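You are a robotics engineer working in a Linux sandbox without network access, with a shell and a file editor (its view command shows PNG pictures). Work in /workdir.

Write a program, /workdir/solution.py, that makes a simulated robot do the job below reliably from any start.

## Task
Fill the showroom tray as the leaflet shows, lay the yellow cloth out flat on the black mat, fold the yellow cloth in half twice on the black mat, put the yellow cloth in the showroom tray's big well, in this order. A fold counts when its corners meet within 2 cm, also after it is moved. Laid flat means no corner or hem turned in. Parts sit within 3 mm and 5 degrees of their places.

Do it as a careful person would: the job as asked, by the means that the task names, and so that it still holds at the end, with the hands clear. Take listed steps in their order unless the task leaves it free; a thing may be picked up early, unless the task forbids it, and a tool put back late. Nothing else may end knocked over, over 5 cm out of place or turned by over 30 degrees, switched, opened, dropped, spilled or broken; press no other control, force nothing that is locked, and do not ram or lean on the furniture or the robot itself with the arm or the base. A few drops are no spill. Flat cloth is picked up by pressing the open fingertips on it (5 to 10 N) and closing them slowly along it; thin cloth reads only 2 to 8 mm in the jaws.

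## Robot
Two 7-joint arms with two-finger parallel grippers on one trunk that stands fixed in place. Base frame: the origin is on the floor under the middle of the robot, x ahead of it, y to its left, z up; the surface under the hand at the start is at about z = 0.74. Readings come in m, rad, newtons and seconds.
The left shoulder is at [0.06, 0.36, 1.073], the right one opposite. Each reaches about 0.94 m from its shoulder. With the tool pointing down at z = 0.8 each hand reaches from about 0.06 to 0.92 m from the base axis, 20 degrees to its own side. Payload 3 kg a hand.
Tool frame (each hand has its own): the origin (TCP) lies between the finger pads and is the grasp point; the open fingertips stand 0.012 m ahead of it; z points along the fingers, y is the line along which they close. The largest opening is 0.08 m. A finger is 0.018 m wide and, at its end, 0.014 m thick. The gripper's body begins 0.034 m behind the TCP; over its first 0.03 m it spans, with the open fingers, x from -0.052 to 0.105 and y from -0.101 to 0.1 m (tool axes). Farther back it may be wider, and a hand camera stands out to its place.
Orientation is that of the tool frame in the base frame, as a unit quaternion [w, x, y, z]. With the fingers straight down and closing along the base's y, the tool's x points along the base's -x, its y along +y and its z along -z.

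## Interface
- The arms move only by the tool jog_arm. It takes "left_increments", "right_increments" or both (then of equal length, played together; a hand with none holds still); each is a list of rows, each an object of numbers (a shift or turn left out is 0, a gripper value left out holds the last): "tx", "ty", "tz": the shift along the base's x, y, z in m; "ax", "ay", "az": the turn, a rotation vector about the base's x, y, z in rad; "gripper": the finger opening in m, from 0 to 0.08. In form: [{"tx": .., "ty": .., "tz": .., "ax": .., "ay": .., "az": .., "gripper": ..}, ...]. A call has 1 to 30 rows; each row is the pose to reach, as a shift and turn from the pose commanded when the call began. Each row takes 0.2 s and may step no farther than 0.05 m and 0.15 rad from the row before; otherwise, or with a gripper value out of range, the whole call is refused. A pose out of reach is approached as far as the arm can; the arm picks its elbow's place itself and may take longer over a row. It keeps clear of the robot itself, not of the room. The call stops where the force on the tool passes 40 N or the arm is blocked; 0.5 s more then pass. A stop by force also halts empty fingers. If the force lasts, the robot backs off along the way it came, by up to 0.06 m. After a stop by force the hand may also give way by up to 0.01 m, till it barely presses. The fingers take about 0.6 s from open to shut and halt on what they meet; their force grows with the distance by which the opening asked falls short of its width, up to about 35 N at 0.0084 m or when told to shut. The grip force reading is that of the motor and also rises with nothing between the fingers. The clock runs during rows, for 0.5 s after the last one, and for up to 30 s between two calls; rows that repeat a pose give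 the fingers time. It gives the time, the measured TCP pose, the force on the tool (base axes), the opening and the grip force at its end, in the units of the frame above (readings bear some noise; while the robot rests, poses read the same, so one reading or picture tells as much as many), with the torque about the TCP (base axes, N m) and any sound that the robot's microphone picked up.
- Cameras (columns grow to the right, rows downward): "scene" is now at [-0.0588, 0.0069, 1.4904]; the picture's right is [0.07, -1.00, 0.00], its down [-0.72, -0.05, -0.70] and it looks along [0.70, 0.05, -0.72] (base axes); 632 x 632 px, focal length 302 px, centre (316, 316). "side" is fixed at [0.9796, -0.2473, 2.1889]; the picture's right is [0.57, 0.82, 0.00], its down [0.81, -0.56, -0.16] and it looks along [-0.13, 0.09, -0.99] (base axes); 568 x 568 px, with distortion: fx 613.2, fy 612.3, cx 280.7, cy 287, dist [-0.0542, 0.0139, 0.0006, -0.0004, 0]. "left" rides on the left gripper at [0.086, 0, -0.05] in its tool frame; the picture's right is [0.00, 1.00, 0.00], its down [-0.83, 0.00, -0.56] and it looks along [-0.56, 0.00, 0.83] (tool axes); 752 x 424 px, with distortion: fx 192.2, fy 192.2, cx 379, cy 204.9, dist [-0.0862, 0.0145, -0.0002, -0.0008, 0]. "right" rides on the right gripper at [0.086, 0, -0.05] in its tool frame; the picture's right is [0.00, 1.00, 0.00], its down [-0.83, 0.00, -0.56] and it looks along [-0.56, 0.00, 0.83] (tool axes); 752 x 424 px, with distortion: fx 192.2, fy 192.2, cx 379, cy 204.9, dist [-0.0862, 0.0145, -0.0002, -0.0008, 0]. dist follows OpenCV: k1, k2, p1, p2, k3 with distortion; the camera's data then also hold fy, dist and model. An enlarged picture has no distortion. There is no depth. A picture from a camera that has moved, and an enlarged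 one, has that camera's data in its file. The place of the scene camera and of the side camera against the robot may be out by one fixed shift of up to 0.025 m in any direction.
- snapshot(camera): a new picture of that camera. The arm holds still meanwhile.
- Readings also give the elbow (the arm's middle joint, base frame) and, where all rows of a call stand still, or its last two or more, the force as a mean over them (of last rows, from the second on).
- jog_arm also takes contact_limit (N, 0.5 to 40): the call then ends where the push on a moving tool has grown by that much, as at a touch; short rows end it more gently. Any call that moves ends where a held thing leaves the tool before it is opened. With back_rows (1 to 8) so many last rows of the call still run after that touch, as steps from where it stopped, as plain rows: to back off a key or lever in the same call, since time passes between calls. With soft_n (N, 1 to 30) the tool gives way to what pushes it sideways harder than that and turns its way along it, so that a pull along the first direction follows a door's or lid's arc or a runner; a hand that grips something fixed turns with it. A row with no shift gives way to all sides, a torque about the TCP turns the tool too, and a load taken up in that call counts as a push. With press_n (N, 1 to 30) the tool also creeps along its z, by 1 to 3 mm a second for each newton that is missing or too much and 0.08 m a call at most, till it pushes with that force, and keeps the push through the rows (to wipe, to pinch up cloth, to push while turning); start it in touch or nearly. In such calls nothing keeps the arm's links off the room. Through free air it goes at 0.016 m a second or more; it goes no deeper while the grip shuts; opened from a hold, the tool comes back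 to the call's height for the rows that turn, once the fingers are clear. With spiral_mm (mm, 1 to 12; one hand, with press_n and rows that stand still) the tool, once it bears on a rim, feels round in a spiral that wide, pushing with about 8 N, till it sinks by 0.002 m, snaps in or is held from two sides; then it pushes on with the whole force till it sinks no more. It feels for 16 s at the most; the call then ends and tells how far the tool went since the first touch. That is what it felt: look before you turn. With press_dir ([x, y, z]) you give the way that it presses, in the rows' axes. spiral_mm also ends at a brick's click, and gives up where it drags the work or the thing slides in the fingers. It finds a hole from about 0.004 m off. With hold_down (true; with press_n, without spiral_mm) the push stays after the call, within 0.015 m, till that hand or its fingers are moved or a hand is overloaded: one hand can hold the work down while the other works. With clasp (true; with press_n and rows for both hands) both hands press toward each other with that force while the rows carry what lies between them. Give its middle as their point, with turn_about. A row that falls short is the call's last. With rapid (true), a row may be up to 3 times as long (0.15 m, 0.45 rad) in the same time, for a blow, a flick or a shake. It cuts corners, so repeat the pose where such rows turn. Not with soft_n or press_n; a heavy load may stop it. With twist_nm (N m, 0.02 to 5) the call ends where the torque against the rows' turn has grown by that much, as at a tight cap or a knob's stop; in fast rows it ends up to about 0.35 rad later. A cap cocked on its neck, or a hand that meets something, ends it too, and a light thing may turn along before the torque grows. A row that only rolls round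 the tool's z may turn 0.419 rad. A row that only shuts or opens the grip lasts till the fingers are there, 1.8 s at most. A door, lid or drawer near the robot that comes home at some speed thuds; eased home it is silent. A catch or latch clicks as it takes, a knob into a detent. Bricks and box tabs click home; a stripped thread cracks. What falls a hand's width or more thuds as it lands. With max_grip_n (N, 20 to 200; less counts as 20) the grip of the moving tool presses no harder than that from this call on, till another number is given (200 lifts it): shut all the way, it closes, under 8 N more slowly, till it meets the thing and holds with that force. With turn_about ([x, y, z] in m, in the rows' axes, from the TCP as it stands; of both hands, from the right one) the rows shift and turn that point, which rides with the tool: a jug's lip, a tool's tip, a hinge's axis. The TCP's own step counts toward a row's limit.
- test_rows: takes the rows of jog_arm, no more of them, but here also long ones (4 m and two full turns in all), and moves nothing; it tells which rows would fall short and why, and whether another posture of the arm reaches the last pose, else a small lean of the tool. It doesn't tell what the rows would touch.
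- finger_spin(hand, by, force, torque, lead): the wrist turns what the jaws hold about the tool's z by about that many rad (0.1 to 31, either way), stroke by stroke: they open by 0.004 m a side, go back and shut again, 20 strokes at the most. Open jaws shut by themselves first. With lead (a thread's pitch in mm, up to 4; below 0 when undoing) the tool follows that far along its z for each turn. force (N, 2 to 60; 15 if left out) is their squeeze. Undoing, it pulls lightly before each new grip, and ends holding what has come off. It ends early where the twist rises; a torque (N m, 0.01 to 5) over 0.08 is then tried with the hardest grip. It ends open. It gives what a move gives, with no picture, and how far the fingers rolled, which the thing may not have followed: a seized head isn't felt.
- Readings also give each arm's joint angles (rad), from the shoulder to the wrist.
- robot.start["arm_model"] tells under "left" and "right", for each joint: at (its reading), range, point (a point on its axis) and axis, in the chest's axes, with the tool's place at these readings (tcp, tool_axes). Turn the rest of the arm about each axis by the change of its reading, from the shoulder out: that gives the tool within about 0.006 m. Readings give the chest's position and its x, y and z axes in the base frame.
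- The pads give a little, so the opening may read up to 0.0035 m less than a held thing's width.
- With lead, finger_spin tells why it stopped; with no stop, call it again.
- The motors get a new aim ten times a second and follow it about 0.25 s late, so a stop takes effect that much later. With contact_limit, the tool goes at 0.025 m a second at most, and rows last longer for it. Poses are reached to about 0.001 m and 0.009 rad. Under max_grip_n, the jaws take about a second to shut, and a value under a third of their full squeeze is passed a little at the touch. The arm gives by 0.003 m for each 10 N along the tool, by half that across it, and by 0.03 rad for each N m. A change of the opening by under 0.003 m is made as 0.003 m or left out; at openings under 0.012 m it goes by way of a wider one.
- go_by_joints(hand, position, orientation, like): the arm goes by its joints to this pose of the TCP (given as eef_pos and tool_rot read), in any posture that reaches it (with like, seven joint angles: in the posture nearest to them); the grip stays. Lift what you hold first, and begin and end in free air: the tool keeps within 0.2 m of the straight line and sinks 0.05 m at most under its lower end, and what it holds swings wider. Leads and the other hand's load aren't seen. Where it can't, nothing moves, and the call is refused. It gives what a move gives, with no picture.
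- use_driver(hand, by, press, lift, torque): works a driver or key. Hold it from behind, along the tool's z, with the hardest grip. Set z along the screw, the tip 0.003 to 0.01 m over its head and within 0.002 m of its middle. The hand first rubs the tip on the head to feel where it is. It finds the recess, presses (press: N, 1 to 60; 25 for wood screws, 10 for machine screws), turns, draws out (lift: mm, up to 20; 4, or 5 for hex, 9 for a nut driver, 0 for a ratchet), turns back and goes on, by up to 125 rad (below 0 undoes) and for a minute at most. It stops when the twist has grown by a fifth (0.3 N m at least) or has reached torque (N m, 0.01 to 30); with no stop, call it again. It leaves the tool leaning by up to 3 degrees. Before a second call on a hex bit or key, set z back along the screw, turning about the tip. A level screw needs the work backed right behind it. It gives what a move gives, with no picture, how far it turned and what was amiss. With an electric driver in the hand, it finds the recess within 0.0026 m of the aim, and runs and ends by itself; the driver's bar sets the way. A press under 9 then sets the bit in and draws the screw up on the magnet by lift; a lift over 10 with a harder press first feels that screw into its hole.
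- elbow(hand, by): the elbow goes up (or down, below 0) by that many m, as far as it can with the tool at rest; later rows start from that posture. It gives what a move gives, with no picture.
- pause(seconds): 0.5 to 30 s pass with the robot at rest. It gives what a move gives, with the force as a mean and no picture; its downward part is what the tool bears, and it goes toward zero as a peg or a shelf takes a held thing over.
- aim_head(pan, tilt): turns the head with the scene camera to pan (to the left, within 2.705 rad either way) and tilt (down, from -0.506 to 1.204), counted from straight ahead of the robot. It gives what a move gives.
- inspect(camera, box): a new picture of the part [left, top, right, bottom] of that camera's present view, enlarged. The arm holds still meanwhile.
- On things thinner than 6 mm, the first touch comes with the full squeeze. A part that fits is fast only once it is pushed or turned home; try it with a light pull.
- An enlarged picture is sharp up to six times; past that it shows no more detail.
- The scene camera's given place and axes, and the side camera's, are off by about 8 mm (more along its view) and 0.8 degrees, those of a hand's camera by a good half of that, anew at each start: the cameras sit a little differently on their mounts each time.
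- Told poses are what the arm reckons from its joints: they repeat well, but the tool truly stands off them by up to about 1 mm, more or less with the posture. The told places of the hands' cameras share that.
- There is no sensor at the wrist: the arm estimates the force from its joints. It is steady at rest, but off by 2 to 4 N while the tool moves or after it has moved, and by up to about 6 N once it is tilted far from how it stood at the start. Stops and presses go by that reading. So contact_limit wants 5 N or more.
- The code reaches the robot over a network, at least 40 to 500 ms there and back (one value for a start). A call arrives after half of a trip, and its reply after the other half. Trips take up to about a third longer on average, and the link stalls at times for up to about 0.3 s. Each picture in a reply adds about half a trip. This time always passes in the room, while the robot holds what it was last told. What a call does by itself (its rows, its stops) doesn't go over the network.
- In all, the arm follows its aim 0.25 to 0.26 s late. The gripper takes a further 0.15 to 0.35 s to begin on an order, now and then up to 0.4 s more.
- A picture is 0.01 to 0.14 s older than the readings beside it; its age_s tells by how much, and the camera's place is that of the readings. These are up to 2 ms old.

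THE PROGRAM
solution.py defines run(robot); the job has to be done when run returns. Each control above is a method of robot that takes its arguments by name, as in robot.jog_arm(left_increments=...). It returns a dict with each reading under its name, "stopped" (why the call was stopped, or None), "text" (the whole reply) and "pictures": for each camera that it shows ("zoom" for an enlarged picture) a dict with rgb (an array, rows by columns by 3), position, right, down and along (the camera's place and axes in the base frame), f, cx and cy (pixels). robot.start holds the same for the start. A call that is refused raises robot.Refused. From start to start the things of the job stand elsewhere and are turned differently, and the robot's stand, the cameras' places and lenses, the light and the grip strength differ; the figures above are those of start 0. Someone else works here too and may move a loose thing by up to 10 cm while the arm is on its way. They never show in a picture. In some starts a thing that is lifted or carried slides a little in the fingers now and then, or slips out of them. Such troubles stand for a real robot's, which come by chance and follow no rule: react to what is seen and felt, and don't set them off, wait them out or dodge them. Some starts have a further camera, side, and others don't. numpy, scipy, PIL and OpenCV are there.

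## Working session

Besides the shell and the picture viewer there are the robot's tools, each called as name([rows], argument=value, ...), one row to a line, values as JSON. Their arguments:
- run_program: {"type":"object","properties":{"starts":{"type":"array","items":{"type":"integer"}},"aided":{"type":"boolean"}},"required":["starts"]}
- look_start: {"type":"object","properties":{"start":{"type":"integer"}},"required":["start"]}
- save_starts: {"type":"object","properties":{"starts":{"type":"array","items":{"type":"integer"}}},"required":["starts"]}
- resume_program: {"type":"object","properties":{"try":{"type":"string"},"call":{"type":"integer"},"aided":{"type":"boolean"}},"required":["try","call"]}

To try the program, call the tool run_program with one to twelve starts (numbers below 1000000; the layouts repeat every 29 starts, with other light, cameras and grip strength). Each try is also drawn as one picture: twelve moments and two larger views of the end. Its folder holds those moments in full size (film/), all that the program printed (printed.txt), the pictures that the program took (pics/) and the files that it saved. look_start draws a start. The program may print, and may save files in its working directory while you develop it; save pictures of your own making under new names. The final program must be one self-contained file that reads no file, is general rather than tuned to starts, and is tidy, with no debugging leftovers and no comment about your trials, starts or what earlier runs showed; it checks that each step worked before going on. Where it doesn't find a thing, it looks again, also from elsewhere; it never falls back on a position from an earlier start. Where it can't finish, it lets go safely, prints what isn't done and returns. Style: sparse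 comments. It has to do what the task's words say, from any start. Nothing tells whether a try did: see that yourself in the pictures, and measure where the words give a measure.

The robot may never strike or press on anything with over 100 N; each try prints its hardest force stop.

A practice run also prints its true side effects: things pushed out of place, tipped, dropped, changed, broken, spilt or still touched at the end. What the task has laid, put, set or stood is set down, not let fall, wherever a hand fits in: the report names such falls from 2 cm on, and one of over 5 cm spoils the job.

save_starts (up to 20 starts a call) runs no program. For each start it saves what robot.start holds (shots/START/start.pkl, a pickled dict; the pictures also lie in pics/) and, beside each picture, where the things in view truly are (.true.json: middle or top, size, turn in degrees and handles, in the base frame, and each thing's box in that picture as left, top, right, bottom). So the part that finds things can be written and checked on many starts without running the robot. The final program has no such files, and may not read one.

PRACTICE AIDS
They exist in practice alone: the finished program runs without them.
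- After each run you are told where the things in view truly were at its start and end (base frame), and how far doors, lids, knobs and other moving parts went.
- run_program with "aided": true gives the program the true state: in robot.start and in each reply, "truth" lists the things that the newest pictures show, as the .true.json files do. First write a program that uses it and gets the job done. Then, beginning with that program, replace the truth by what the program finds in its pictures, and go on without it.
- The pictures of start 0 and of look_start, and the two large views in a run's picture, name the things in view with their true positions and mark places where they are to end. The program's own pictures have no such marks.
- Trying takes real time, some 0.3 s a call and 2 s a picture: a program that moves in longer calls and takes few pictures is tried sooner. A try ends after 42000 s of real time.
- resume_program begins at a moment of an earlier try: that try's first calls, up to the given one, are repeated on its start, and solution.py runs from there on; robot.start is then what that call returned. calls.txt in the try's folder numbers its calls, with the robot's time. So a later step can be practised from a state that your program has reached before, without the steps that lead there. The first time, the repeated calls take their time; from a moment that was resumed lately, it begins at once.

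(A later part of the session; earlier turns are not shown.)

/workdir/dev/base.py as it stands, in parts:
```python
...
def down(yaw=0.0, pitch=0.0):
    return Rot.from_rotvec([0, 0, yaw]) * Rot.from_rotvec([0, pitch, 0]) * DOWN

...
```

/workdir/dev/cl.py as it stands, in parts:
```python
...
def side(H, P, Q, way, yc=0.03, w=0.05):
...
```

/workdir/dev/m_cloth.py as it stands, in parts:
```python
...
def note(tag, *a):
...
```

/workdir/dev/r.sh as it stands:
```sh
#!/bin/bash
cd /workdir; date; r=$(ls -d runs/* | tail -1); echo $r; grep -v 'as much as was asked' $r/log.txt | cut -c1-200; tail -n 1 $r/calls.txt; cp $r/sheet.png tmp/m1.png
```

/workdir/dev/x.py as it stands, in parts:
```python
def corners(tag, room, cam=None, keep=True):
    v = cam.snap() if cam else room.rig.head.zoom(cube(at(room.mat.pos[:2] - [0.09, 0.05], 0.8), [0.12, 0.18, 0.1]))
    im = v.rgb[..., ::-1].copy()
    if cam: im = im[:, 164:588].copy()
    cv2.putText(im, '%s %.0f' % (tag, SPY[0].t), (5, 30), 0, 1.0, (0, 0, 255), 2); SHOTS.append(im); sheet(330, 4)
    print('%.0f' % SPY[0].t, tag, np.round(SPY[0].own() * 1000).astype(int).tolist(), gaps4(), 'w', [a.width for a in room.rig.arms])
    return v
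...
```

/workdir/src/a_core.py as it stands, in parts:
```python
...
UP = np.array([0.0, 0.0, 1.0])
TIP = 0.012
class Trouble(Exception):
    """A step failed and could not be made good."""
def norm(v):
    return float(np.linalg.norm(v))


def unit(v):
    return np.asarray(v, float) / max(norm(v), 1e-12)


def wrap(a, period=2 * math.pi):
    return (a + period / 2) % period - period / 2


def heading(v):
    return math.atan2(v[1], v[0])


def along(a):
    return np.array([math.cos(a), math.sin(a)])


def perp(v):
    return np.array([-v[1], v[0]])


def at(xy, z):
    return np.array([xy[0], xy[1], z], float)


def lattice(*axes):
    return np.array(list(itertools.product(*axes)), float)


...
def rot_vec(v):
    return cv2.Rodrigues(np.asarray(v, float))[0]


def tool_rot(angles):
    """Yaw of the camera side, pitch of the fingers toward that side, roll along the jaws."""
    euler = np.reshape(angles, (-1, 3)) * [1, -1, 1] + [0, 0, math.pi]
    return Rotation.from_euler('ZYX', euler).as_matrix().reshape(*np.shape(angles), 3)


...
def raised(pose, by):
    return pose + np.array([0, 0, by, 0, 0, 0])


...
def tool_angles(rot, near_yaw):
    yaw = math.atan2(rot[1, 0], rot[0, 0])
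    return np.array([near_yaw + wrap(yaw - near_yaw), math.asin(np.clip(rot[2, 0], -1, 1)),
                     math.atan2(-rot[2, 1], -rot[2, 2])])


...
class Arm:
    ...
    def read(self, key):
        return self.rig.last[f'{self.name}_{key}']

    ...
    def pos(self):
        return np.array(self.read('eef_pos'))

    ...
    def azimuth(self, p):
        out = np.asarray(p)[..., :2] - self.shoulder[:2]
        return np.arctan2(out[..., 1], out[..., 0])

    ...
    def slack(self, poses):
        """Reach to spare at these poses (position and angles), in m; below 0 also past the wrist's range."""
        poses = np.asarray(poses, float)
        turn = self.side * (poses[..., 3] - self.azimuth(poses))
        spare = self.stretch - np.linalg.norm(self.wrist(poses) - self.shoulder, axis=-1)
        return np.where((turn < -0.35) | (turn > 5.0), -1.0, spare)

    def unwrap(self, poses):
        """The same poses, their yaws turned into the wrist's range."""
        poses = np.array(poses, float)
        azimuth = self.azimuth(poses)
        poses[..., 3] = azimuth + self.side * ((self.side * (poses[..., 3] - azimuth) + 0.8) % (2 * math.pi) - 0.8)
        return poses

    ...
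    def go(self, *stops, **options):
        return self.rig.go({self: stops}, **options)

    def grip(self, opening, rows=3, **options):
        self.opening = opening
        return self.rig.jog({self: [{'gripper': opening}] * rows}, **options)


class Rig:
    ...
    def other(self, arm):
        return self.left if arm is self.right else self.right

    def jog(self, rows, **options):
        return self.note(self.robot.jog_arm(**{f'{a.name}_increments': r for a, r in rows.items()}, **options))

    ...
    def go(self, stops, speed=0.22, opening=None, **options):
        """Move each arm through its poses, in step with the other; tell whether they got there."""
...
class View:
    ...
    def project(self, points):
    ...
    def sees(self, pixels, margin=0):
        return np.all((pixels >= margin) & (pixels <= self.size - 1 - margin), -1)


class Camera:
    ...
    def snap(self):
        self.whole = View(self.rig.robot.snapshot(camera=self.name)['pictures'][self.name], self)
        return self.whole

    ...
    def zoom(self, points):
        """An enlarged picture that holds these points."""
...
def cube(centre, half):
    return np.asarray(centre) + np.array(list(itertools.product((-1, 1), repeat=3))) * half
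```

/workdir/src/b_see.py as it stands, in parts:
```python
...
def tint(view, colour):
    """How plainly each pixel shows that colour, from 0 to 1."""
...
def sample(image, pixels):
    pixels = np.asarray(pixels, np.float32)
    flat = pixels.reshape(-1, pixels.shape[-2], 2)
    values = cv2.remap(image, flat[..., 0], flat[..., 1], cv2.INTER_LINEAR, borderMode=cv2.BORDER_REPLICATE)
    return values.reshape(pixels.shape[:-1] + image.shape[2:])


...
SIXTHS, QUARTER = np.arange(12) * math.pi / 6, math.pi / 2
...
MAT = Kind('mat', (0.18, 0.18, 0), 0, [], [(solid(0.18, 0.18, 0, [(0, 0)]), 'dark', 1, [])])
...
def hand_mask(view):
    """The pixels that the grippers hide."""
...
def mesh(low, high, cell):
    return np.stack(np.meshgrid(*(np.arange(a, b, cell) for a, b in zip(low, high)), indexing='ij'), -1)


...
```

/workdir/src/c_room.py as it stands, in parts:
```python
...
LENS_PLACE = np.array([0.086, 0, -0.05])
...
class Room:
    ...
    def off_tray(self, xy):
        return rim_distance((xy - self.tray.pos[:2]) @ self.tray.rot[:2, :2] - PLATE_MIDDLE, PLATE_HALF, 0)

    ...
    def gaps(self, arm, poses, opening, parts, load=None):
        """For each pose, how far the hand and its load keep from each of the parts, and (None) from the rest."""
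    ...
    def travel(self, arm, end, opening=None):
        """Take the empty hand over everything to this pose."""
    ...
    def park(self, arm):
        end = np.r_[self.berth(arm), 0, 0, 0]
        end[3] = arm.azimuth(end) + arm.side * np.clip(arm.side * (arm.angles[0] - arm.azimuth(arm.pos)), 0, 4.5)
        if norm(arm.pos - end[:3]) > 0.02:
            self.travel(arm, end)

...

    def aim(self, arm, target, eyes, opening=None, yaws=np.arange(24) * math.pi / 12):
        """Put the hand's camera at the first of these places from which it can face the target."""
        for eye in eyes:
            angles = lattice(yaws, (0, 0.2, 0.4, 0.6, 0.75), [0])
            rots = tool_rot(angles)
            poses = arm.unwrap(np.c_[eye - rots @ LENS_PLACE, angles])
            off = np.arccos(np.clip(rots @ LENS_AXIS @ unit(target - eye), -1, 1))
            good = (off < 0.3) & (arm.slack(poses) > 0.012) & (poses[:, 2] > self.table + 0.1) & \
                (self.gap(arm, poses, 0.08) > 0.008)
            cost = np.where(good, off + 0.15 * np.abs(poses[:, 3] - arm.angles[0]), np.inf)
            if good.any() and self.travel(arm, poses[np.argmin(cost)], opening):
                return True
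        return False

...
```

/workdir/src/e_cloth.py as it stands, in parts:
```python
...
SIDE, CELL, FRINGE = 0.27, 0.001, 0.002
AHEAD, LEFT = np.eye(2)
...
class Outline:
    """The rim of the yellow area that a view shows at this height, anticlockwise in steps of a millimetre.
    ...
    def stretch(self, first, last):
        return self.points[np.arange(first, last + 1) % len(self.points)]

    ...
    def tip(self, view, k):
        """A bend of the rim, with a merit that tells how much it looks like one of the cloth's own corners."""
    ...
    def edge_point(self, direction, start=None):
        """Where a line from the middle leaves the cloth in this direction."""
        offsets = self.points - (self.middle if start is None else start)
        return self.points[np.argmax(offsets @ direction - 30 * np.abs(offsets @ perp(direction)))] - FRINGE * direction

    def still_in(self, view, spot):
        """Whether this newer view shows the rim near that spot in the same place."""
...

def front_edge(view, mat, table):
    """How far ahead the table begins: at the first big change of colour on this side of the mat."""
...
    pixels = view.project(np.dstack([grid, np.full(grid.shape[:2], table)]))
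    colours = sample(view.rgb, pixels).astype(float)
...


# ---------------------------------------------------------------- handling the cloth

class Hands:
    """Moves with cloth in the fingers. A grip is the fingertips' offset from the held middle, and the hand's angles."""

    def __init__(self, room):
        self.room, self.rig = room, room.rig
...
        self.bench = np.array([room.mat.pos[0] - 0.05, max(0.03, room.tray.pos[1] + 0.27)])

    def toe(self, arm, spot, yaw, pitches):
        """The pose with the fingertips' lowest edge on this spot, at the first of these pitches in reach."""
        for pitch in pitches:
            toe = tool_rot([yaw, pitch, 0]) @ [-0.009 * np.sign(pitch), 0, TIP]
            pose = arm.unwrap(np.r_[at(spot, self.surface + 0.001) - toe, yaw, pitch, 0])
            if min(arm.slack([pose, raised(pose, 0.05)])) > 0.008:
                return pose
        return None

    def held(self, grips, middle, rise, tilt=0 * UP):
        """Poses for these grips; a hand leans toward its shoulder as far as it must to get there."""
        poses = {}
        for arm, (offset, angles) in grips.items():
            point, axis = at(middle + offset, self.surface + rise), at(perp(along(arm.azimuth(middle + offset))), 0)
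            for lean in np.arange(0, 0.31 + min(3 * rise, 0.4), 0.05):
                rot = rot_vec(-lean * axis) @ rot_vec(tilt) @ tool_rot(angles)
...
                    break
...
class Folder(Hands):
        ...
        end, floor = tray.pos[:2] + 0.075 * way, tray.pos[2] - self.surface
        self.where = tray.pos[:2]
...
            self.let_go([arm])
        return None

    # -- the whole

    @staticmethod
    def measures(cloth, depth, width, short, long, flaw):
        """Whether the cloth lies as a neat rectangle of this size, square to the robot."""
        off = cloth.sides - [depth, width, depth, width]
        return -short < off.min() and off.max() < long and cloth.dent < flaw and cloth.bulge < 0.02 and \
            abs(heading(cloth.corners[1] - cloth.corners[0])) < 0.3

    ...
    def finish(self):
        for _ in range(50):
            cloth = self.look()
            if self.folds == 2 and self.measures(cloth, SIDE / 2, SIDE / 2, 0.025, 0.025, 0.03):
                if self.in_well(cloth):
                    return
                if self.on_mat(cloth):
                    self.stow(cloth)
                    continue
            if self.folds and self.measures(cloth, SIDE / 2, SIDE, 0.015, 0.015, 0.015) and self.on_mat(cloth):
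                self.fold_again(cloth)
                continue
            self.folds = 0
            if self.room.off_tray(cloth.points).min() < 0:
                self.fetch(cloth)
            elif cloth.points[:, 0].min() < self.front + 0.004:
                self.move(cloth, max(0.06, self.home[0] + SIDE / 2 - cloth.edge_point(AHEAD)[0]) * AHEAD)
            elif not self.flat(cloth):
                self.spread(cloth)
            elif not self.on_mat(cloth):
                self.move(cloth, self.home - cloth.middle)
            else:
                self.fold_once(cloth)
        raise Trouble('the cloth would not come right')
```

resume_program(try="045_start102", call=431, aided=true)

```text
start 102: the program ran to its end; ended at 973 s after 42 calls; force stops 0; side effects: none; picture: runs/047_start102/film.png
truly, at the start (base frame, m): small cleaner bottle middle [0.631, 0.114, 0.78], turned -155.0 degrees; round watch charger middle [0.526, -0.002, 0.746], turned 114.0 degrees; green watch head middle [0.729, -0.092, 0.745], turned -85.0 degrees; green strap pack middle [0.642, -0.013, 0.772], turned 122.0 degrees; round watch charger middle [0.72, 0.128, 0.746], turned 61.0 degrees; purple watch head middle [0.832, 0.003, 0.745], turned -72.0 degrees; purple strap pack middle [0.771, 0.07, 0.772], turned 1.0 degrees; round watch charger middle [0.609, 0.054, 0.746], turned -53.0 degrees; orange watch head middle [0.648, -0.088, 0.745], turned 81.0 degrees; orange strap pack middle [0.858, 0.112, 0.772], turned 80.0 degrees; round watch charger middle [0.729, -0.012, 0.746], turned 17.0 degrees; red watch head middle [0.683, 0.05, 0.745], turned 167.0 degrees; red strap pack middle [0.788, -0.076, 0.772], turned 166.0 degrees; yellow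 cloth middle [0.728, 0.35, 0.76], its own corners [[0.74, 0.44, 0.743], [0.725, 0.348, 0.742], [0.663, 0.23, 0.743], [0.685, 0.408, 0.747]], 27% lying open; black mat top [0.73, 0.34, 0.742], turned -90.0 degrees; showroom tray's big well top [0.638, -0.235, 0.748], turned -90.0 degrees
truly, at the end (base frame, m): small cleaner bottle middle [0.848, -0.374, 0.788], turned -155.0 degrees; round watch charger middle [0.847, -0.175, 0.754], turned 115.0 degrees; green watch head middle [0.77, -0.182, 0.753], turned -90.0 degrees; green strap pack middle [0.574, -0.371, 0.78], turned 90.0 degrees; round watch charger middle [0.848, -0.224, 0.754], turned 13.0 degrees; purple watch head middle [0.77, -0.245, 0.753], turned -90.0 degrees; purple strap pack middle [0.618, -0.37, 0.78], turned -90.0 degrees; round watch charger middle [0.848, -0.275, 0.754], turned -99.0 degrees; orange watch head middle [0.771, -0.306, 0.753], turned -90.0 degrees; orange strap pack middle [0.662, -0.371, 0.78], turned 90.0 degrees; round watch charger middle [0.848, -0.326, 0.754], turned 17.0 degrees; red watch head middle [0.77, -0.368, 0.753], turned -90.0 degrees; red strap pack middle [0.706, -0.37, 0.78], turned 90.0 degrees; yellow cloth middle [0.799, 0.332, 0.744], its own corners [[0.922, 0.188, 0.741], [0.656, 0.208, 0.746], [0.678, 0.476, 0.743], [0.927, 0.46, 0.741]], 93% lying open; black mat top [0.73, 0.34, 0.742], turned -90.0 degrees; showroom tray's big well top [0.638, -0.235, 0.748], turned -90.0 degrees
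TypeError("unsupported operand type(s) for +: 'NoneType' and 'float'")
```

```bash
cd /workdir && dev/r.sh
```

```text
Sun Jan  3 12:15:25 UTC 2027
runs/047_start102
896 LOOK f0 76% at [609 299] sides [207 273 196 253] diag [326 336] dent 10 bulge 12 | open 0.72 gaps [225 261 194 269 346 329] top 0.763
896  > move [0.12 0.  ]
      898.9 left 6  [0.6891 0.299  0.8852] [ 0. -0.  0.] F [-3.3, 0.3, 2.0] J [ 0.46  0.52 -0.39  1.89  0.27  0.78 -3.22] 
      900.0 left 2  [0.689  0.2995 0.8155] [-0. -0. -0.] F [-1.6, 1.2, 4.0] J [ 0.41  0.65 -0.32  1.88  0.32  0.67 -3.26] 
      901.9 left 4  [0.6895 0.2986 0.761 ] [ 0.  0. -0.] F [-4.4, 2.0, 2.6] J [ 0.39  0.77 -0.29  1.84  0.37  0.58 -3.28] 
      903.7 left 5 5 [0.6893 0.2984 0.7574] [ 0.  0. -0.] F [-4.1, 2.1, 2.5] J [ 0.38  0.77 -0.29  1.84  0.37  0.58 -3.28] 
      907.3 left 14 5 [0.8105 0.2982 0.7553] [ 0.  0. -0.] F [1.7, 2.1, 3.3] J [ 0.25  1.11 -0.25  1.18  0.29  0.88 -3.19] 
      908.9 left 4  [0.8088 0.2986 0.8129] [0. 0. 0.] F [-2.1, 1.2, 0.1] J [ 0.26  0.98 -0.26  1.25  0.26  0.94 -3.18] 
913 LOOK f0 99% at [666 297] sides [272 273 246 264] diag [363 382] dent 18 bulge 18 | open 0.93 gaps [272 266 244 271 384 360] top 0.762
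913  > move [0.12 0.  ]
      915.8 left 6  [0.7822 0.2955 0.8877] [-0.    0.45  0.  ] F [-2.9, -1.1, 2.4] J [ 0.32  0.63 -0.22  1.84  0.25  0.24 -3.21] 
      917.0 left 2  [0.7831 0.2973 0.8186] [ 0.    0.45 -0.  ] F [-1.0, -0.3, 1.8] J [ 0.28  0.78 -0.17  1.79  0.3   0.14 -3.26] 
      918.6 left 4  [0.7814 0.2969 0.7637] [-0.    0.45  0.  ] F [-2.5, -0.6, 3.1] J [ 0.24  0.9  -0.12  1.74  0.29  0.06 -3.25] 
      920.4 left 5 5 [0.7812 0.297  0.7603] [ 0.    0.45 -0.  ] F [-2.2, -0.3, 2.2] J [ 0.23  0.91 -0.12  1.74  0.29  0.06 -3.25] 
      924.0 left 14 5 [0.9018 0.2978 0.7579] [ 0.    0.45 -0.  ] F [-2.0, -1.1, 2.2] J [ 0.18  1.28 -0.16  0.98  0.19  0.44 -3.13] 
      925.8 left 5  [0.9011 0.2976 0.8165] [ 0.    0.45 -0.  ] F [-0.9, -2.6, 1.0] J [ 0.18  1.13 -0.15  1.11  0.17  0.46 -3.13] 
931 LOOK f0 100% at [764 299] sides [276 268 252 269] diag [366 386] dent 15 bulge 14 | open 0.93 gaps [272 266 244 270 384 359] top 0.762
[0.8832 0.4339]
931 a [[900, 166, 743], [628, 174, 746], [631, 440, 743], [875, 435, 747]] [272 266 244 270 384 359] 0.762
936 b [[900, 166, 743], [628, 174, 746], [631, 440, 743], [875, 435, 747]] [272 266 244 270 384 359] 0.762
955 diag [[920, 192, 741], [651, 200, 746], [662, 469, 743], [913, 462, 746]] [269 269 251 270 379 371] 0.757
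972 ahead [[922, 188, 741], [656, 208, 746], [678, 476, 743], [927, 460, 741]] [267 269 250 272 377 370] 0.756
Traceback (most recent call last):
  File "solution.py", line 2090, in guarded
    end = job(robot)
  File "solution.py", line 2217, in job
    way = LEFT; iron(F, L, c - 0.07 * way - 0.015 * AHEAD, way); peek('left', F, L, c, 1.5)
                ~~~~^^^^^^^^^^^^^^^^^^^^^^^^^^^^^^^^^^^^^^^^^^^
  File "solution.py", line 2201, in iron
    if not F.touch_down(None, {arm: pose}, 0.012, force): return print('no touch')
           ~~~~~~~~~~~~^^^^^^^^^^^^^^^^^^^^^^^^^^^^^^^^^
  File "solution.py", line 1669, in touch_down
    if not room.travel(arm, pose + np.r_[apart, 0, 0, 0], opening):
                            ~~~~~^~~~~~~~~~~~~~~~~~~~~~~
TypeError: unsupported operand type(s) for +: 'NoneType' and 'float'
473 972.5 s inspect
```

View /workdir/tmp/m1.png

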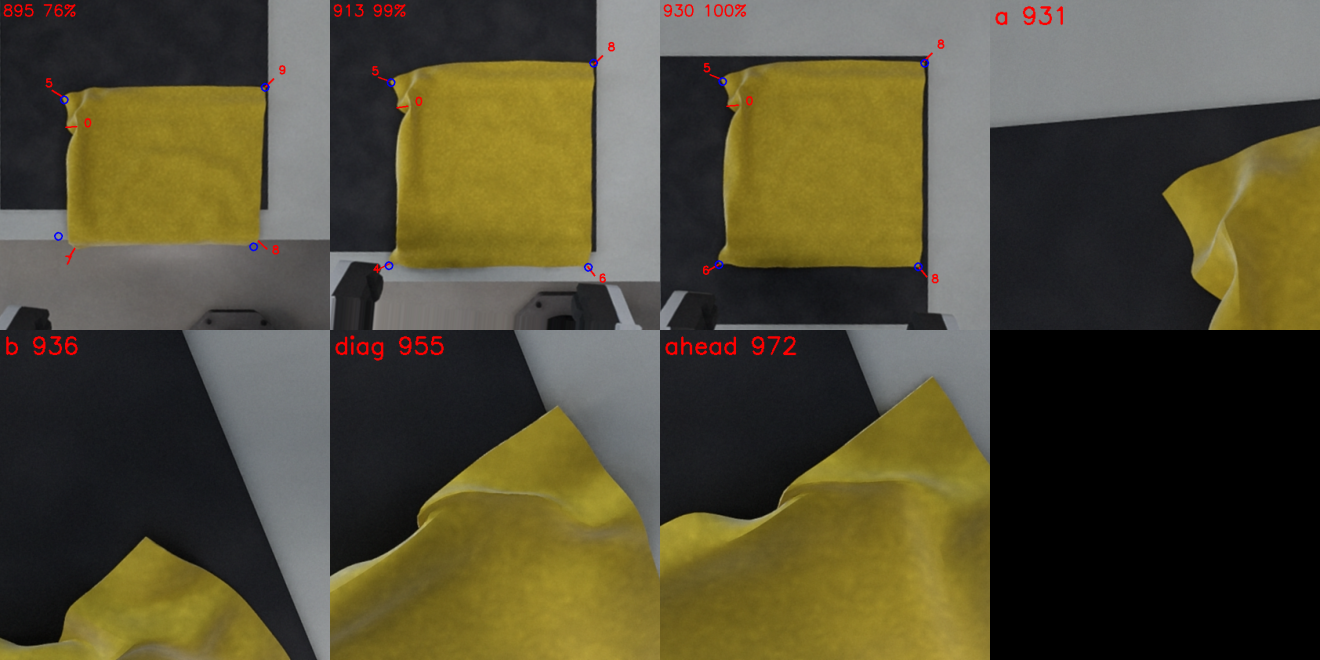

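```bash
cd /workdir && cp src/e_cloth.py dev/e_cloth_045.txt && python3 - <<'E'
s=open('src/e_cloth.py').read()
head=s[:s.index('def front_edge')]
new='''def front_edge(view, mat, table):
    """How far ahead the table begins: at the first big change of colour on this side of the mat."""
    grid = mesh(mat.pos[:2] - [MAT.half[0] + 0.15, 0.15], mat.pos[:2] + [-MAT.half[0] - 0.012, 0.15], 0.002)[::-1]
    pixels = view.project(np.dstack([grid, np.full(grid.shape[:2], table)]))
    colours = sample(view.rgb, pixels).astype(float)
    clear = view.sees(pixels, 1) & (sample(hand_mask(view), pixels) == 0) & (sample(tint(view, 'yellow'), pixels) < 0.1)
    clear &= clear[:5].all(0)
    change = np.linalg.norm(colours - np.median(colours[:5], axis=0), axis=-1)
    steps = np.flatnonzero((((change > 35) & clear).sum(1) > 0.6 * clear.sum(1)) & (clear.sum(1) > 15))
    return [grid[step, 0, 0] for step in steps[:1]]


# ---------------------------------------------------------------- handling the cloth

class Hands:
    """Moves with cloth in the fingers. A grip is the fingertips' offset from the held middle, and the hand's angles."""

    def __init__(self, room):
        self.room, self.rig = room, room.rig
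        self.surface, self.push = room.mat.pos[2], 0
        self.bench = np.array([room.mat.pos[0] - 0.05, max(0.03, room.tray.pos[1] + 0.27)])

    def toe(self, arm, spot, yaw, pitches):
        """The pose with the fingertips' lowest edge on this spot, at the first of these pitches in reach."""
        for pitch in pitches:
            toe = tool_rot([yaw, pitch, 0]) @ [-0.009 * np.sign(pitch), 0, TIP]
            pose = arm.unwrap(np.r_[at(spot, self.surface + 0.001) - toe, yaw, pitch, 0])
            if min(arm.slack([pose, raised(pose, 0.05)])) > 0.008:
                return pose
        return None

    def held(self, grips, middle, rise, tilt=0 * UP):
        """Poses for these grips; a hand leans toward its shoulder as far as it must to get there."""
        poses = {}
        for arm, (offset, angles) in grips.items():
            point, axis = at(middle + offset, self.surface + rise), at(perp(along(arm.azimuth(middle + offset))), 0)
            for lean in np.arange(0, 0.31 + min(3 * rise, 0.4), 0.05):
                rot = rot_vec(-lean * axis) @ rot_vec(tilt) @ tool_rot(angles)
                poses[arm] = np.r_[point - TIP * rot[:, 2], tool_angles(rot, angles[0])]
                if arm.slack(poses[arm]) > 0.015:
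                    break
        return poses

    def fits(self, poses):
        return all(pose is not None and arm.slack(pose) > 0.005 and
                   min(self.room.gaps(arm, raised(pose, 0.004), 0.04, self.room.parts).values()) > 0
                   for arm, pose in poses.items())

    def grips(self, arms):
        """The held middle and the grips, as the hands stand."""
        tips = {arm: (arm.pos + TIP * arm.rot[:, 2])[:2] for arm in arms}
        middle = np.mean(list(tips.values()), axis=0)
        return middle, {arm: (tips[arm] - middle, arm.angles.copy()) for arm in arms}

    def rise(self, arms, by=0.1):
        return self.rig.go({arm: [raised(arm.pose, min(by, 0.02)), raised(arm.pose, by)] for arm in arms}, speed=0.1)

    def withdraw(self):
        """Bring both hands up and well apart."""
        rig = self.rig
        low = [arm for arm in rig.arms if arm.pos[2] < self.surface + 0.1]
        if low:
            self.rise(low)
        if rig.left.pos[1] - rig.right.pos[1] < 0.3:
            rig.go({arm: [arm.pose + [0, arm.side * 0.14, 0.03, 0, 0, 0]] for arm in rig.arms})

    def approach(self, cloth, poses, opening):
        """Bring the open hands over these poses; tell whether they got there and the cloth is still as it was."""
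        room, rig = self.room, self.rig
        self.withdraw()
        for arm in rig.arms:
            if arm not in poses:
                room.park(arm)
        for arm, pose in poses.items():
            apart = at(arm.side * 0.12 * LEFT * (len(poses) - 1), 0.13)
            if not room.travel(arm, pose + np.r_[apart, 0, 0, 0], opening):
                return False
        arm = next(iter(poses))
        return rig.go({arm: [raised(pose, 0.06)] for arm, pose in poses.items()}, opening=opening) and \\
            (cloth is None or cloth.still_in(arm.camera.snap(), poses[arm][:2]))

    def land(self, poses, force):
        """Press the fingertips down with this force, over and above what the arms read in free air."""
        if not self.rig.go({arm: [raised(pose, 0.006)] for arm, pose in poses.items()}, speed=0.07):
            return False
        self.push = force + float(np.clip(max(arm.read('ft_force')[2] for arm in poses), 0, 5))
        for _ in range(3):
            self.press(poses, [next(iter(poses)).opening] * 5)
            note('landed', self.push, poses)
            if min(arm.read('ft_force')[2] for arm in poses) > self.push - 2.5:
                break
        return not self.rig.last['stopped']

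    def press(self, arms, openings, drift=0 * AHEAD):
        """Take the pressing fingers through these openings; the hand drifts in step with them."""
        rows = {}
        for arm in arms:
            rows[arm] = [dict(zip(('gripper', 'tx', 'ty'), map(float, np.r_[w, drift * (w - arm.opening)])))
                         for w in openings]
            arm.opening = float(openings[-1])
        return self.rig.jog(rows, press_n=self.push, press_dir=[0, 0, -1], max_grip_n=200)

    def pinch(self, cloth, poses, opening=0.04, inward=0.0):
        """Gather the top layer between the fingertips; a hand that misses tries again, that much farther in."""
        if not self.approach(cloth, poses, opening):
            return False
        empty = poses
        for force in (5.5, 7.5, 9):
            if not self.land(empty, force):
                break
            if self.press(empty, np.r_[np.arange(opening, 0, -0.005)[1:], 0, 0, 0])['stopped']:
                self.press(empty, [0] * 4)
            self.rise(empty, 0.012)
            note('pinched', *[arm.width for arm in poses])
            empty = {arm: pose + np.r_[inward * unit(cloth.middle - pose[:2]), 0, 0, 0, 0]
                     for arm, pose in empty.items() if not self.holds(arm)}
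            if not empty:
                return True
            for arm in empty:
                arm.grip(opening)
        self.let_go(poses)
        return False

    @staticmethod
    def holds(arm):
        return 0.0008 < arm.width < 0.02

    def let_go(self, arms):
        openings = {arm: np.maximum((0.012, 0.02, 0.025, 0.025, 0.025), arm.opening) for arm in arms}
        self.rig.jog({arm: [{'gripper': float(w)} for w in openings[arm]] for arm in arms})
        for arm in arms:
            arm.opening = float(openings[arm][-1])
        self.rise(arms)

    def carry(self, grips, *place, **options):
        """Take the held cloth to this middle, rise and tilt; if that fails, put it down."""
        poses = self.held(grips, *place)
        for _ in range(3):
            self.rig.go({arm: [pose] for arm, pose in poses.items()}, **options)
            if not all(map(self.holds, grips)):
                break
            if 'contact_limit' in options or all(norm(arm.pos - pose[:3]) < 0.01 for arm, pose in poses.items()):
                return True
            if not any(arm.lost for arm in grips):
                break
        note('carry failed', self.rig.last['stopped'], *[arm.width for arm in grips])
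        self.put_down(list(grips))
        return False

    def put_down(self, arms):
        """Feel the way down to the free part of the table with whatever is still held, and let go."""
        if any(map(self.holds, arms)):
            middle = self.grips(arms)[0]
            shift, drop = self.bench - middle, self.surface + 0.05 - min(arm.pos[2] for arm in arms)
            lift = (0.25 + drop) * (self.room.off_tray(middle) < 0.05)
            for step in (at(0 * shift, lift), at(shift + 0.04 * AHEAD, 0), at(-0.12 * AHEAD, drop - lift)):
                self.rig.go({arm: [arm.pose + np.r_[step, 0, 0, 0]] for arm in arms}, speed=0.05, contact_limit=12)
        self.let_go(arms)

    def lay(self, grips, end, way, length, tilt):
        """Lay the hanging cloth out behind the hands, which go that way to the end."""
        tilt = tilt * at(perp(way), 0)
        return self.carry(grips, end - (length + 0.04) * way, length + 0.01, tilt, speed=0.15) and \\
            self.carry(grips, end - 0.04 * way, 0.022, tilt / (1 + (length > 0.2)), speed=0.11) and \\
            self.carry(grips, end, 0.009, tilt * (length < 0.2), speed=0.06)

    def slide(self, spot, shift):
        """Draw the cloth along under the open fingertips."""
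        for pitch, arm, turn in itertools.product((0, 0.15, 0.3, 0.45, 0.6), self.rig.arms, (0, math.pi)):
            start, end = (self.toe(arm, p, heading(shift) + turn, [pitch]) for p in (spot, spot + shift + 0.008 * unit(shift)))
            if self.fits({arm: start}) and self.fits({arm: end}) and abs(start[3] - end[3]) < 1:
                if not (self.approach(None, {arm: start}, 0.07) and self.land({arm: start}, 4.5)):
                    return False
                ends = [arm.pose + np.r_[shift + extra * unit(shift), 0, 0, 0, 0] for extra in (0.008, 0)]
                arm.go(*ends, speed=0.05, press_n=self.push, press_dir=[0, 0, -1])
                return self.rise([arm], 0.06)
        return False


class Folder(Hands):
    def __init__(self, room):
        super().__init__(room)
        self.where, self.home = room.mat.pos[:2], room.mat.pos[:2] - 0.03
        self.fronts, self.rucks, self.missed, self.areas = [], [], [], []
        self.folds = self.moves = 0
        self.over_edge = False
        self.chance = np.random.default_rng(0)

    @property
    def front(self):
        return float(np.median(self.fronts or [self.room.mat.pos[0] - MAT.half[0] - 0.03]))

    # -- looking

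    def view_of(self, spot):
        """A picture from straight above, clear of the fingers."""
        room, rig = self.room, self.rig
        arm = rig.left if spot[1] > room.tray.pos[1] + 0.2 else rig.right
        self.withdraw()
        room.park(rig.other(arm))
        yaw = arm.azimuth(spot)
        eye = at(spot - 0.1 * along(yaw), self.surface + 0.35)
        room.travel(arm, np.r_[eye - tool_rot([yaw, 0.6, 0]) @ LENS_PLACE, yaw, 0.6, 0], 0.08)
        return arm.camera.zoom(cube(at(spot, self.surface), [0.24, 0.24, 0]))

    def look(self):
        room = self.room
        for self.where in (self.where, room.mat.pos[:2], self.bench, room.tray.pos[:2]):
            for _ in range(3):
                view = self.view_of(self.where)
                cloth = Outline(view, room.floor(self.where) + 0.004, self.where)
                self.fronts += front_edge(view, room.mat, room.table)
                if not cloth.found:
                    break
                off, self.where = norm(cloth.middle - self.where), cloth.middle
                if cloth.whole and off < 0.1:
                    break
            if cloth.found:
                note('look', cloth, self)
                return cloth
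        raise Trouble('the cloth was not found')

    def hanging(self, middle, rise):
        """The length and the area of the cloth as it hangs from the hands, seen from the head."""
        points = lattice([middle[0]], middle[1] + np.arange(-0.2, 0.2, 0.004), self.surface + np.arange(rise, 0, -0.004))
        view = self.rig.head.zoom(points)
        mask = sample(tint(view, 'yellow'), view.project(points)).reshape(100, -1) > 0.5
        note('hanging', view)
        return 0.004 * np.sum(mask.sum(0) > 10), 0.004 ** 2 * mask.sum()

    # -- laying it flat

    def pairs(self, cloth):
        """Ways to take two tips of the cloth: (merit, spots for the left and the right hand, side that they lie on)."""
        for a, b in itertools.permutations(cloth.tips, 2):
            line, span = unit(a.pos - b.pos), norm(a.pos - b.pos)
            way = np.sign((cloth.middle - a.pos) @ perp(line))
            spots = np.array([tip.pos + 0.024 * tip.inward + 0.008 * way * perp(line) for tip in (a, b)])
            if norm(spots[0] - spots[1]) < 0.095 or abs(wrap(heading(spots[0] - spots[1]) - 1.75)) > 1.15:
                continue
            first, last = (a.index, b.index)[::-int(way)]
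            between = cloth.stretch(first, last + len(cloth.points) * (last < first))
            notch = np.max((between - a.pos) @ perp(line) * way)
            spoilt = sum(norm(spot - other) < 0.035 for spot in spots for other in self.rucks + self.missed)
            hem = math.exp(-((len(between) * CELL - SIDE) / 0.035) ** 2) * (cloth.area > 0.4 * SIDE ** 2)
            merit = a.merit + b.merit + (1 + hem) * math.sqrt(a.merit * b.merit) + min(span, SIDE) + 0.5 * hem - \\
                25 * notch - 0.5 * (way > 0) - 0.4 * spoilt
            yield merit + self.chance.normal(0, 0.2 * (len(self.areas) > 4)), spots, way

    def stance(self, spots):
        """Poses of both hands on these spots, back to back, if there are any."""
        line = spots[0] - spots[1]
        for skew in (0, -0.25, 0.25, -0.5, 0.5, -0.7):
            yaw, room = heading(line) + skew, norm(line) * math.cos(skew)
            poses = {arm: self.toe(arm, spot, yaw + math.pi * (arm.side < 0), (0, -0.15, -0.3)[2 * (room < 0.19):])
                     for arm, spot in zip(self.rig.arms, spots)}
            if room > 0.094 and abs(wrap(yaw - 1.75)) < 1 and self.fits(poses):
                return poses
        return None

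    def choose(self, cloth):
        """The best pair of tips, with the shift that first brings it within reach."""
        options = []
        for merit, spots, way in sorted(self.pairs(cloth), key=lambda pair: -pair[0])[:8]:
            toward = self.bench - spots.mean(0)
            shifts = [size * unit(toward) for size in np.r_[0, np.arange(0.04, norm(toward) + 0.04, 0.03)]]
            shift = next((shift for shift in shifts if self.stance(spots + 0.7 * shift)), None)
            if shift is not None:
                options.append((merit - 0.5 * (1 + self.moves) ** 2 * shift.any(), spots, way, shift))
        return max(options, key=lambda option: option[0], default=None)

    def spread(self, cloth):
        """Take two tips, pull the cloth taut between them and lay it out."""
        rig, arms, choice = self.rig, self.rig.arms, self.choose(cloth)
        if choice is None or len(self.areas) > 1 and max(self.areas[-2:] + [cloth.area]) < 0.5 * SIDE ** 2:
            return self.fetch(cloth)
        merit, spots, way, shift = choice
        note('pair', round(merit, 2), *spots, way, shift)
        if shift.any():
            return self.move(cloth, shift)
        if not self.pinch(cloth, self.stance(spots), inward=0.01):
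            return self.missed.extend(spots)
        middle, grips = self.grips(arms)

        def apart(width, spacing):
            return {arm: (arm.side * spacing / 2 * LEFT, np.array([arm.side * QUARTER, -0.3 * (width < 0.19), 0]))
                    for arm in arms}

        width = 2 * norm(grips[rig.left][0]) - 0.003
        self.areas.append(cloth.area)
        self.where, self.rucks, self.missed, self.moves = self.bench, [], [], 0
        if not (self.carry(grips, middle, 0.12, speed=0.15) and self.carry(apart(width, width), self.bench, 0.3) and
                self.carry(apart(width, 0.36), self.bench, 0.3, speed=0.025, contact_limit=5)):
            return None
        width = 2 * norm(self.grips(arms)[1][rig.left][0]) - 0.008
        length, area = self.hanging(self.bench, 0.3)
        note('taut', round(width, 3), round(length, 3), round(area / SIDE ** 2, 2))
        grips = apart(width, width)
        # Held by a whole hem, it is let go over the table's edge, where the pinched rucks fall open.
        self.over_edge = not self.over_edge and way < 0 and 0.2 < width < SIDE and area > 0.68 * SIDE ** 2 and length > 0.19
        if self.over_edge:
            end, way, tilt = np.array([self.front - 0.03, self.home[1]]), -AHEAD, 0.6
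        else:
            ends = [np.array([self.front + ahead, self.bench[1] + max(0, width / 2 - 0.13)]) for ahead in np.arange(0.3, 0.23, -0.01)]
            end, way, tilt = next((end for end in ends if self.fits(self.held(grips, end, 0.009))), ends[-1]), AHEAD, 0
            self.rucks = [end + offset for offset, _ in grips.values()]
        self.where = end - 0.11 * way
        if self.lay(grips, end, way, np.clip(length, 0.21, 0.25), tilt):
            self.let_go(arms)
        return None

    def move(self, cloth, shift):
        """Draw the whole cloth along by its leading side."""
        self.moves += 1
        if self.moves < 6 and self.slide(cloth.edge_point(unit(shift)) - 0.025 * unit(shift), shift):
            self.where, self.rucks = cloth.middle + shift, [ruck + shift for ruck in self.rucks]
        else:
            self.fetch(cloth)

    def fetch(self, cloth):
        """Lift the cloth by one tip, so that its folds fall open, and lay it out where both hands get at it."""
        tips = [(tip.merit, tip.pos + 0.026 * tip.inward) for tip in cloth.tips] + [(0, cloth.middle)]
        tips.sort(key=lambda tip: sum(norm(tip[1] - other) < 0.03 for other in self.missed) - tip[0])
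        for (_, spot), arm, turn in itertools.product(tips, self.rig.arms, (0, 0.8, 1.6, 2.4)):
            square = heading(spot - cloth.middle) + turn
            pose = self.toe(arm, spot, square, (0, 0.3, 0.6))
            if pose is not None:
                pose[2] += self.room.floor(spot) - self.room.table
            if self.fits({arm: pose}):
                break
        else:
            raise Trouble('the cloth is out of reach')
        note('fetch', arm.name, spot)
        if not self.pinch(None if self.room.off_tray(spot) < 0 else cloth, {arm: pose}):
            return self.missed.append(spot)
        middle, grips = self.grips([arm])
        end = np.array([self.front + 0.13, self.bench[1] + 0.22])
        upright = {arm: (0 * end, arm.angles * [1, 0, 0])}
        upright[arm][1][0] = arm.azimuth(end) + arm.side * np.clip(arm.side * (arm.angles[0] - arm.azimuth(middle)), 1, 4)
        self.where, self.rucks, self.missed, self.areas, self.moves = end - 0.18 * LEFT, [end], [], [], 0
        if self.carry(grips, middle, 0.2, speed=0.12) and self.carry(upright, middle, 0.38, speed=0.15) and \\
                self.lay(upright, end, LEFT, 0.33, 0):
            self.let_go([arm])
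        return None

    # -- folding

    def fold_once(self, cloth):
        """Lift the flat cloth by the middles of its side hems, and lay it down doubled."""
        near_right, far_right, far_left, near_left = cloth.corners
        across = unit(far_left + near_left - far_right - near_right)
        middles = (far_left + near_left) / 2, (far_right + near_right) / 2
        poses = {}
        for arm, middle in zip(self.rig.arms, middles):
            spot = cloth.edge_point(arm.side * across, middle) - arm.side * 0.008 * across
            spot += perp(across) * ((middle - spot) @ perp(across))
            poses[arm] = self.toe(arm, spot, heading(arm.side * across), (0, -0.15, -0.3))
        if not self.fits(poses):
            return self.move(cloth, self.home - 0.01 - cloth.middle)
        if not self.pinch(cloth, poses):
            return None
        middle, grips = self.grips(poses)
        end = np.array([self.room.mat.pos[0] - MAT.half[0] + 0.025, self.home[1]])
        square = {arm: (arm.side * norm(offset) * LEFT, np.array([arm.side * QUARTER, angles[1], 0]))
                  for arm, (offset, angles) in grips.items()}
        self.folds, self.moves, self.where = 1, 0, end + 0.07 * AHEAD
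        if self.carry(grips, middle, 0.145, speed=0.12) and self.lay(square, end, -AHEAD, SIDE / 2, 0.3):
            self.let_go(poses)
        return None

    def peel(self, cloth, edge, ahead):
        """Draw the upper hem back with one fingertip while the other holds the cloth down."""
        arm = self.rig.left
        poses = {arm: self.toe(arm, edge - 0.04 * ahead, heading(ahead) + QUARTER, (0,))}
        if not (self.fits(poses) and self.approach(cloth, poses, 0.046) and self.land(poses, 5.5)):
            return False
        self.press(poses, (0.042, 0.038, 0.034, 0.03, 0.03, 0.03), ahead / 2)
        return self.rise(poses)

    def fold_again(self, cloth):
        """Lift the strip by the middles of its fold and of its lower hem, and lay it down doubled."""
        left, right = self.rig.arms
        near_right, far_right, far_left, near_left = cloth.corners
        ahead = -perp(unit(far_left + near_left - far_right - near_right))
        middle, yaw = cloth.corners.mean(0), heading(ahead)
        if not self.peel(cloth, cloth.edge_point(ahead, middle), ahead):
            return
        cloth = self.look()
        hem, fold = cloth.edge_point(ahead, middle), cloth.edge_point(-ahead, middle)
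        poses = {left: self.toe(left, hem - 0.004 * ahead, yaw, (-0.3, -0.15)),
                 right: self.toe(right, fold + 0.004 * ahead, yaw, (0.5, 0.65))}
        if not (self.fits(poses) and self.pinch(cloth, poses)):
            return
        middle, grips = self.grips(poses)
        if not self.carry(grips, middle, 0.035, speed=0.1):
            return
        view, under = left.camera.snap(), hem - lattice(np.linspace(0.008, 0.024, 5), (-0.004, 0, 0.004)) @ [ahead, perp(ahead)]
        lying = sample(tint(view, 'yellow'), view.project(np.c_[under, np.full(len(under), self.surface)])).mean()
        note('under', view, lying)
        if lying > 0.4:
            if self.carry(grips, middle, 0.009, speed=0.05):
                self.let_go(poses)
            return
        end = np.array([middle[0], max(0.1, self.room.mat.pos[1] - MAT.half[1] + 0.02)])
        self.folds, self.where = 2, end + 0.07 * LEFT
        if self.carry(grips, middle, 0.145, speed=0.1) and self.lay(grips, end, -perp(ahead), SIDE / 2, 0.2):
            self.let_go(poses)

    def stow(self, cloth):
        """Lift the packet by its closed corner and lay it along the diagonal of the big well."""
        arm, tray = self.rig.right, self.room.tray
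        inward = unit(cloth.corners[2] - cloth.corners[0])
        pose = self.toe(arm, cloth.edge_point(-inward, cloth.corners[0]) + 0.012 * inward, heading(inward), (0.3, 0.45, 0.6))
        if pose is None:
            return self.move(cloth, 0.03 * unit(arm.shoulder[:2] - cloth.middle))
        if not self.pinch(cloth, {arm: raised(pose, 0.002)}, 0.06, 0.005):
            return None
        middle, grips = self.grips([arm])
        way = along(tray.yaw + 1.5 * QUARTER)
        turned = {arm: (0 * way, arm.angles + [wrap(heading(-way) - arm.angles[0]), 0, 0])}
        end, floor = tray.pos[:2] + 0.075 * way, tray.pos[2] - self.surface
        self.where = tray.pos[:2]
        if self.carry(grips, middle, 0.22, speed=0.1) and \\
                all(self.carry(turned, end - back * way, floor + rise, speed=speed) for back, rise, speed in
                    ((0.185, 0.213, 0.15), (0.18, 0.178, 0.08), (0.04, 0.028, 0.08), (0, 0.009, 0.08))):
            self.let_go([arm])
        return None

'''
tail=s[s.index('    # -- the whole'):].replace('range(24)','range(50)')
open('src/e_cloth.py','w').write(head+new+tail)
E
sed -n '/^def find_parts/,/^def [a-z_]*(/p' src/b_see.py; sed -n '/^class Thing/,/^def [a-z_]*(/p' src/b_see.py; sed -n '/^def fit/,/^def [a-z_]*(/p' src/b_see.py
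```

```text
def find_parts(kind, colour, views, floor, box, others=(), count=1):
    """The best supported upright things of that kind and colour within the box (low and high corner)."""
    cell = 0.0015
    grid = mesh(box[0] - 0.03, box[1] + 0.03, cell)
    heights = {PACK: (0.006, 0.03, 0.058), BOTTLE: (0.006, 0.05)}.get(kind, (2 * kind.half[2] - 0.001,))
    total, seen = np.zeros(grid.shape[:2]), np.zeros(grid.shape[:2])
    for view, height in itertools.product(views, heights):
        pixels = view.project(np.dstack([grid, floor(grid) + height]))
        shown = view.sees(pixels) & (sample(hand_mask(view), pixels) == 0)
        total += sample(tint(view, colour), pixels) * shown
        seen += shown
    plan = (total / np.maximum(seen, len(heights))).astype(np.float32)
    offsets = (np.stack(np.mgrid[-22:23, -22:23], -1) * cell)
    yaws = [0.0] if kind.round else np.arange(0, math.pi, math.pi / 18)
    scores = []
    for yaw in yaws:
        gap = rim_distance(offsets @ rot_z(yaw)[:2, :2], kind.half, kind.radius)
        inside = (gap < 0) & (gap > (-0.003 if kind is WATCH else -1))
        around = (gap > 0.002) & (gap < 0.007) | (gap < -0.005) & ~inside
        scores.append(cv2.filter2D(plan, -1, inside / inside.sum() - (0.5 if kind.tall else 1) * around / around.sum()))
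    score = np.max(scores, axis=0)
    score[(grid < box[0]).any(-1) | (grid > box[1]).any(-1)] = 0
    for other in others:
        score[np.linalg.norm(grid - other.pos[:2], axis=-1) < 0.02] = 0
    found = []
    for _ in range(count + 2):
        peak = np.unravel_index(np.argmax(score), score.shape)
        if score[peak] < 0.08:
            break
        near = np.linalg.norm(grid - grid[peak], axis=-1)
        guesses = [(grid[peak], rot_z(yaws[np.argmax([s[peak] for s in scores])]))]
        if kind.tall:
            middle = np.average(grid, axis=(0, 1), weights=plan ** 2 * (near < 0.06))
            rots = [(rot_z(yaw) @ rot_vec(tip), z) for tip, turns, z in POSTURES[kind] for yaw in turns]
            guesses += [(middle - z * rot[:2, 2], rot) for rot, z in rots]
        tried = []
        for xy, rot in guesses:
            tried.append(Thing(kind, colour, at(xy, 0)).rest(rot, floor(xy)))
            fit(tried[-1:], views, others, reaches=(0.014, 0.009, 0.005, 0.003, 0.002, 0.001)[2 * (not kind.tall):])
            if tried[-1].support > 0.72:
                break
        thing = max(tried, key=lambda t: t.support)
        thing.rest(thing.rot, floor(thing.pos[:2]))
        score[near < 0.02] = 0
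        if thing.support > 0.4 and all(norm(thing.pos - t.pos) > 0.02 for t in found):
            found.append(thing)
        if sum(t.support > 0.65 for t in found) >= count:
            break
    return sorted(found, key=lambda t: -t.support)[:count]


def label_up(views, pack):
class Thing:
    def __init__(self, kind, colour, pos, yaw=0.0):
        self.kind, self.colour = kind, colour
        self.pos, self.rot = np.array(pos, float), rot_z(yaw)
        self.support = self.sunk = 0.0
        self.placed = self.button_known = False

    def __str__(self):
        return f'{self.colour} {self.kind.name}' if self.colour in ORDER else self.kind.name

    @property
    def yaw(self):
        return heading(self.rot[:, 0])

    @property
    def fallen(self):
        return self.rot[2, 2] < 0.7

    def rest(self, rot, floor):
        """Turn the thing and put it on a floor of this height."""
        self.rot = rot
        self.pos[2] = floor - (self.kind.bodies[0] @ rot[2]).min()
        return self

    def world(self, points):
        return self.pos + np.asarray(points) @ self.rot.T


def finger(opening, side):
def fit(things, views, others=(), play=ON_TABLE, frame=np.eye(3), cameras=(), reaches=(0.005, 0.003, 0.002, 0.001)):
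    """Move the things, and the mounts of these cameras, till their outlines match the pictures."""
    spreads = [play * [1, 1, 1, 1, 1, 1e-3 if t.kind.round and not t.fallen else 1] for t in things]
    spreads += [[0.005] * 3 + [0.01] * 3 if camera.arm else [0.015] * 3 + [0.02] * 3 for camera in cameras]
    spread = np.concatenate(spreads)
    state = np.r_[np.zeros(6 * len(things)), *(camera.mount for camera in cameras)]
    for reach in reaches:
        normal, pull = np.diag(spread ** -2.0), -state / spread ** 2
        for k, thing in enumerate(things):
            seen = agreed = 0.0
            for view in views:
                edges = find_edges(view, thing, others, reach)
                if not edges:
                    continue
                points, normals, miss, weight, scale = edges
                here = view.project(points)
                slope = np.stack([((view.project(points + 1e-4 * axis) - here) * normals).sum(1) / 1e-4
                                  for axis in np.eye(3)], -1)
                rows = np.zeros((len(miss), len(state)))
                rows[:, 6 * k:6 * k + 6] = np.c_[slope @ frame, np.cross(points - thing.pos, slope) @ frame]
                if view.camera in cameras:
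                    j, (eye, axes) = len(things) + cameras.index(view.camera), view.pose()
                    rows[:, 6 * j:6 * j + 6] = -np.c_[slope @ axes, np.cross(points - eye, slope) @ axes]
                sigma = 0.7 + 0.0003 * scale
                seen += len(miss)
                agreed += (weight * (np.abs(miss) < 1.5 * sigma)).sum()
                weight = weight / (1 + (miss / np.maximum(0.6 * reach * scale, sigma)) ** 2) / sigma ** 2
                weight *= min(1, 16 / len(miss))
                normal += rows.T @ (rows * weight[:, None])
                pull += rows.T @ (miss * weight)
            thing.support = agreed / (seen + 15)
        step = np.linalg.solve(normal, pull)
        state += step
        for thing, change in zip(things, step.reshape(-1, 6)):
            thing.pos = thing.pos + frame @ change[:3]
            thing.rot = rot_vec(frame @ change[3:]) @ thing.rot
        for camera, mount in zip(cameras, state.reshape(-1, 6)[len(things):]):
            camera.mount = mount.copy()
            for view in views:
                view.tints.pop('hands', None)


def find_tray(view, table, kind):
```

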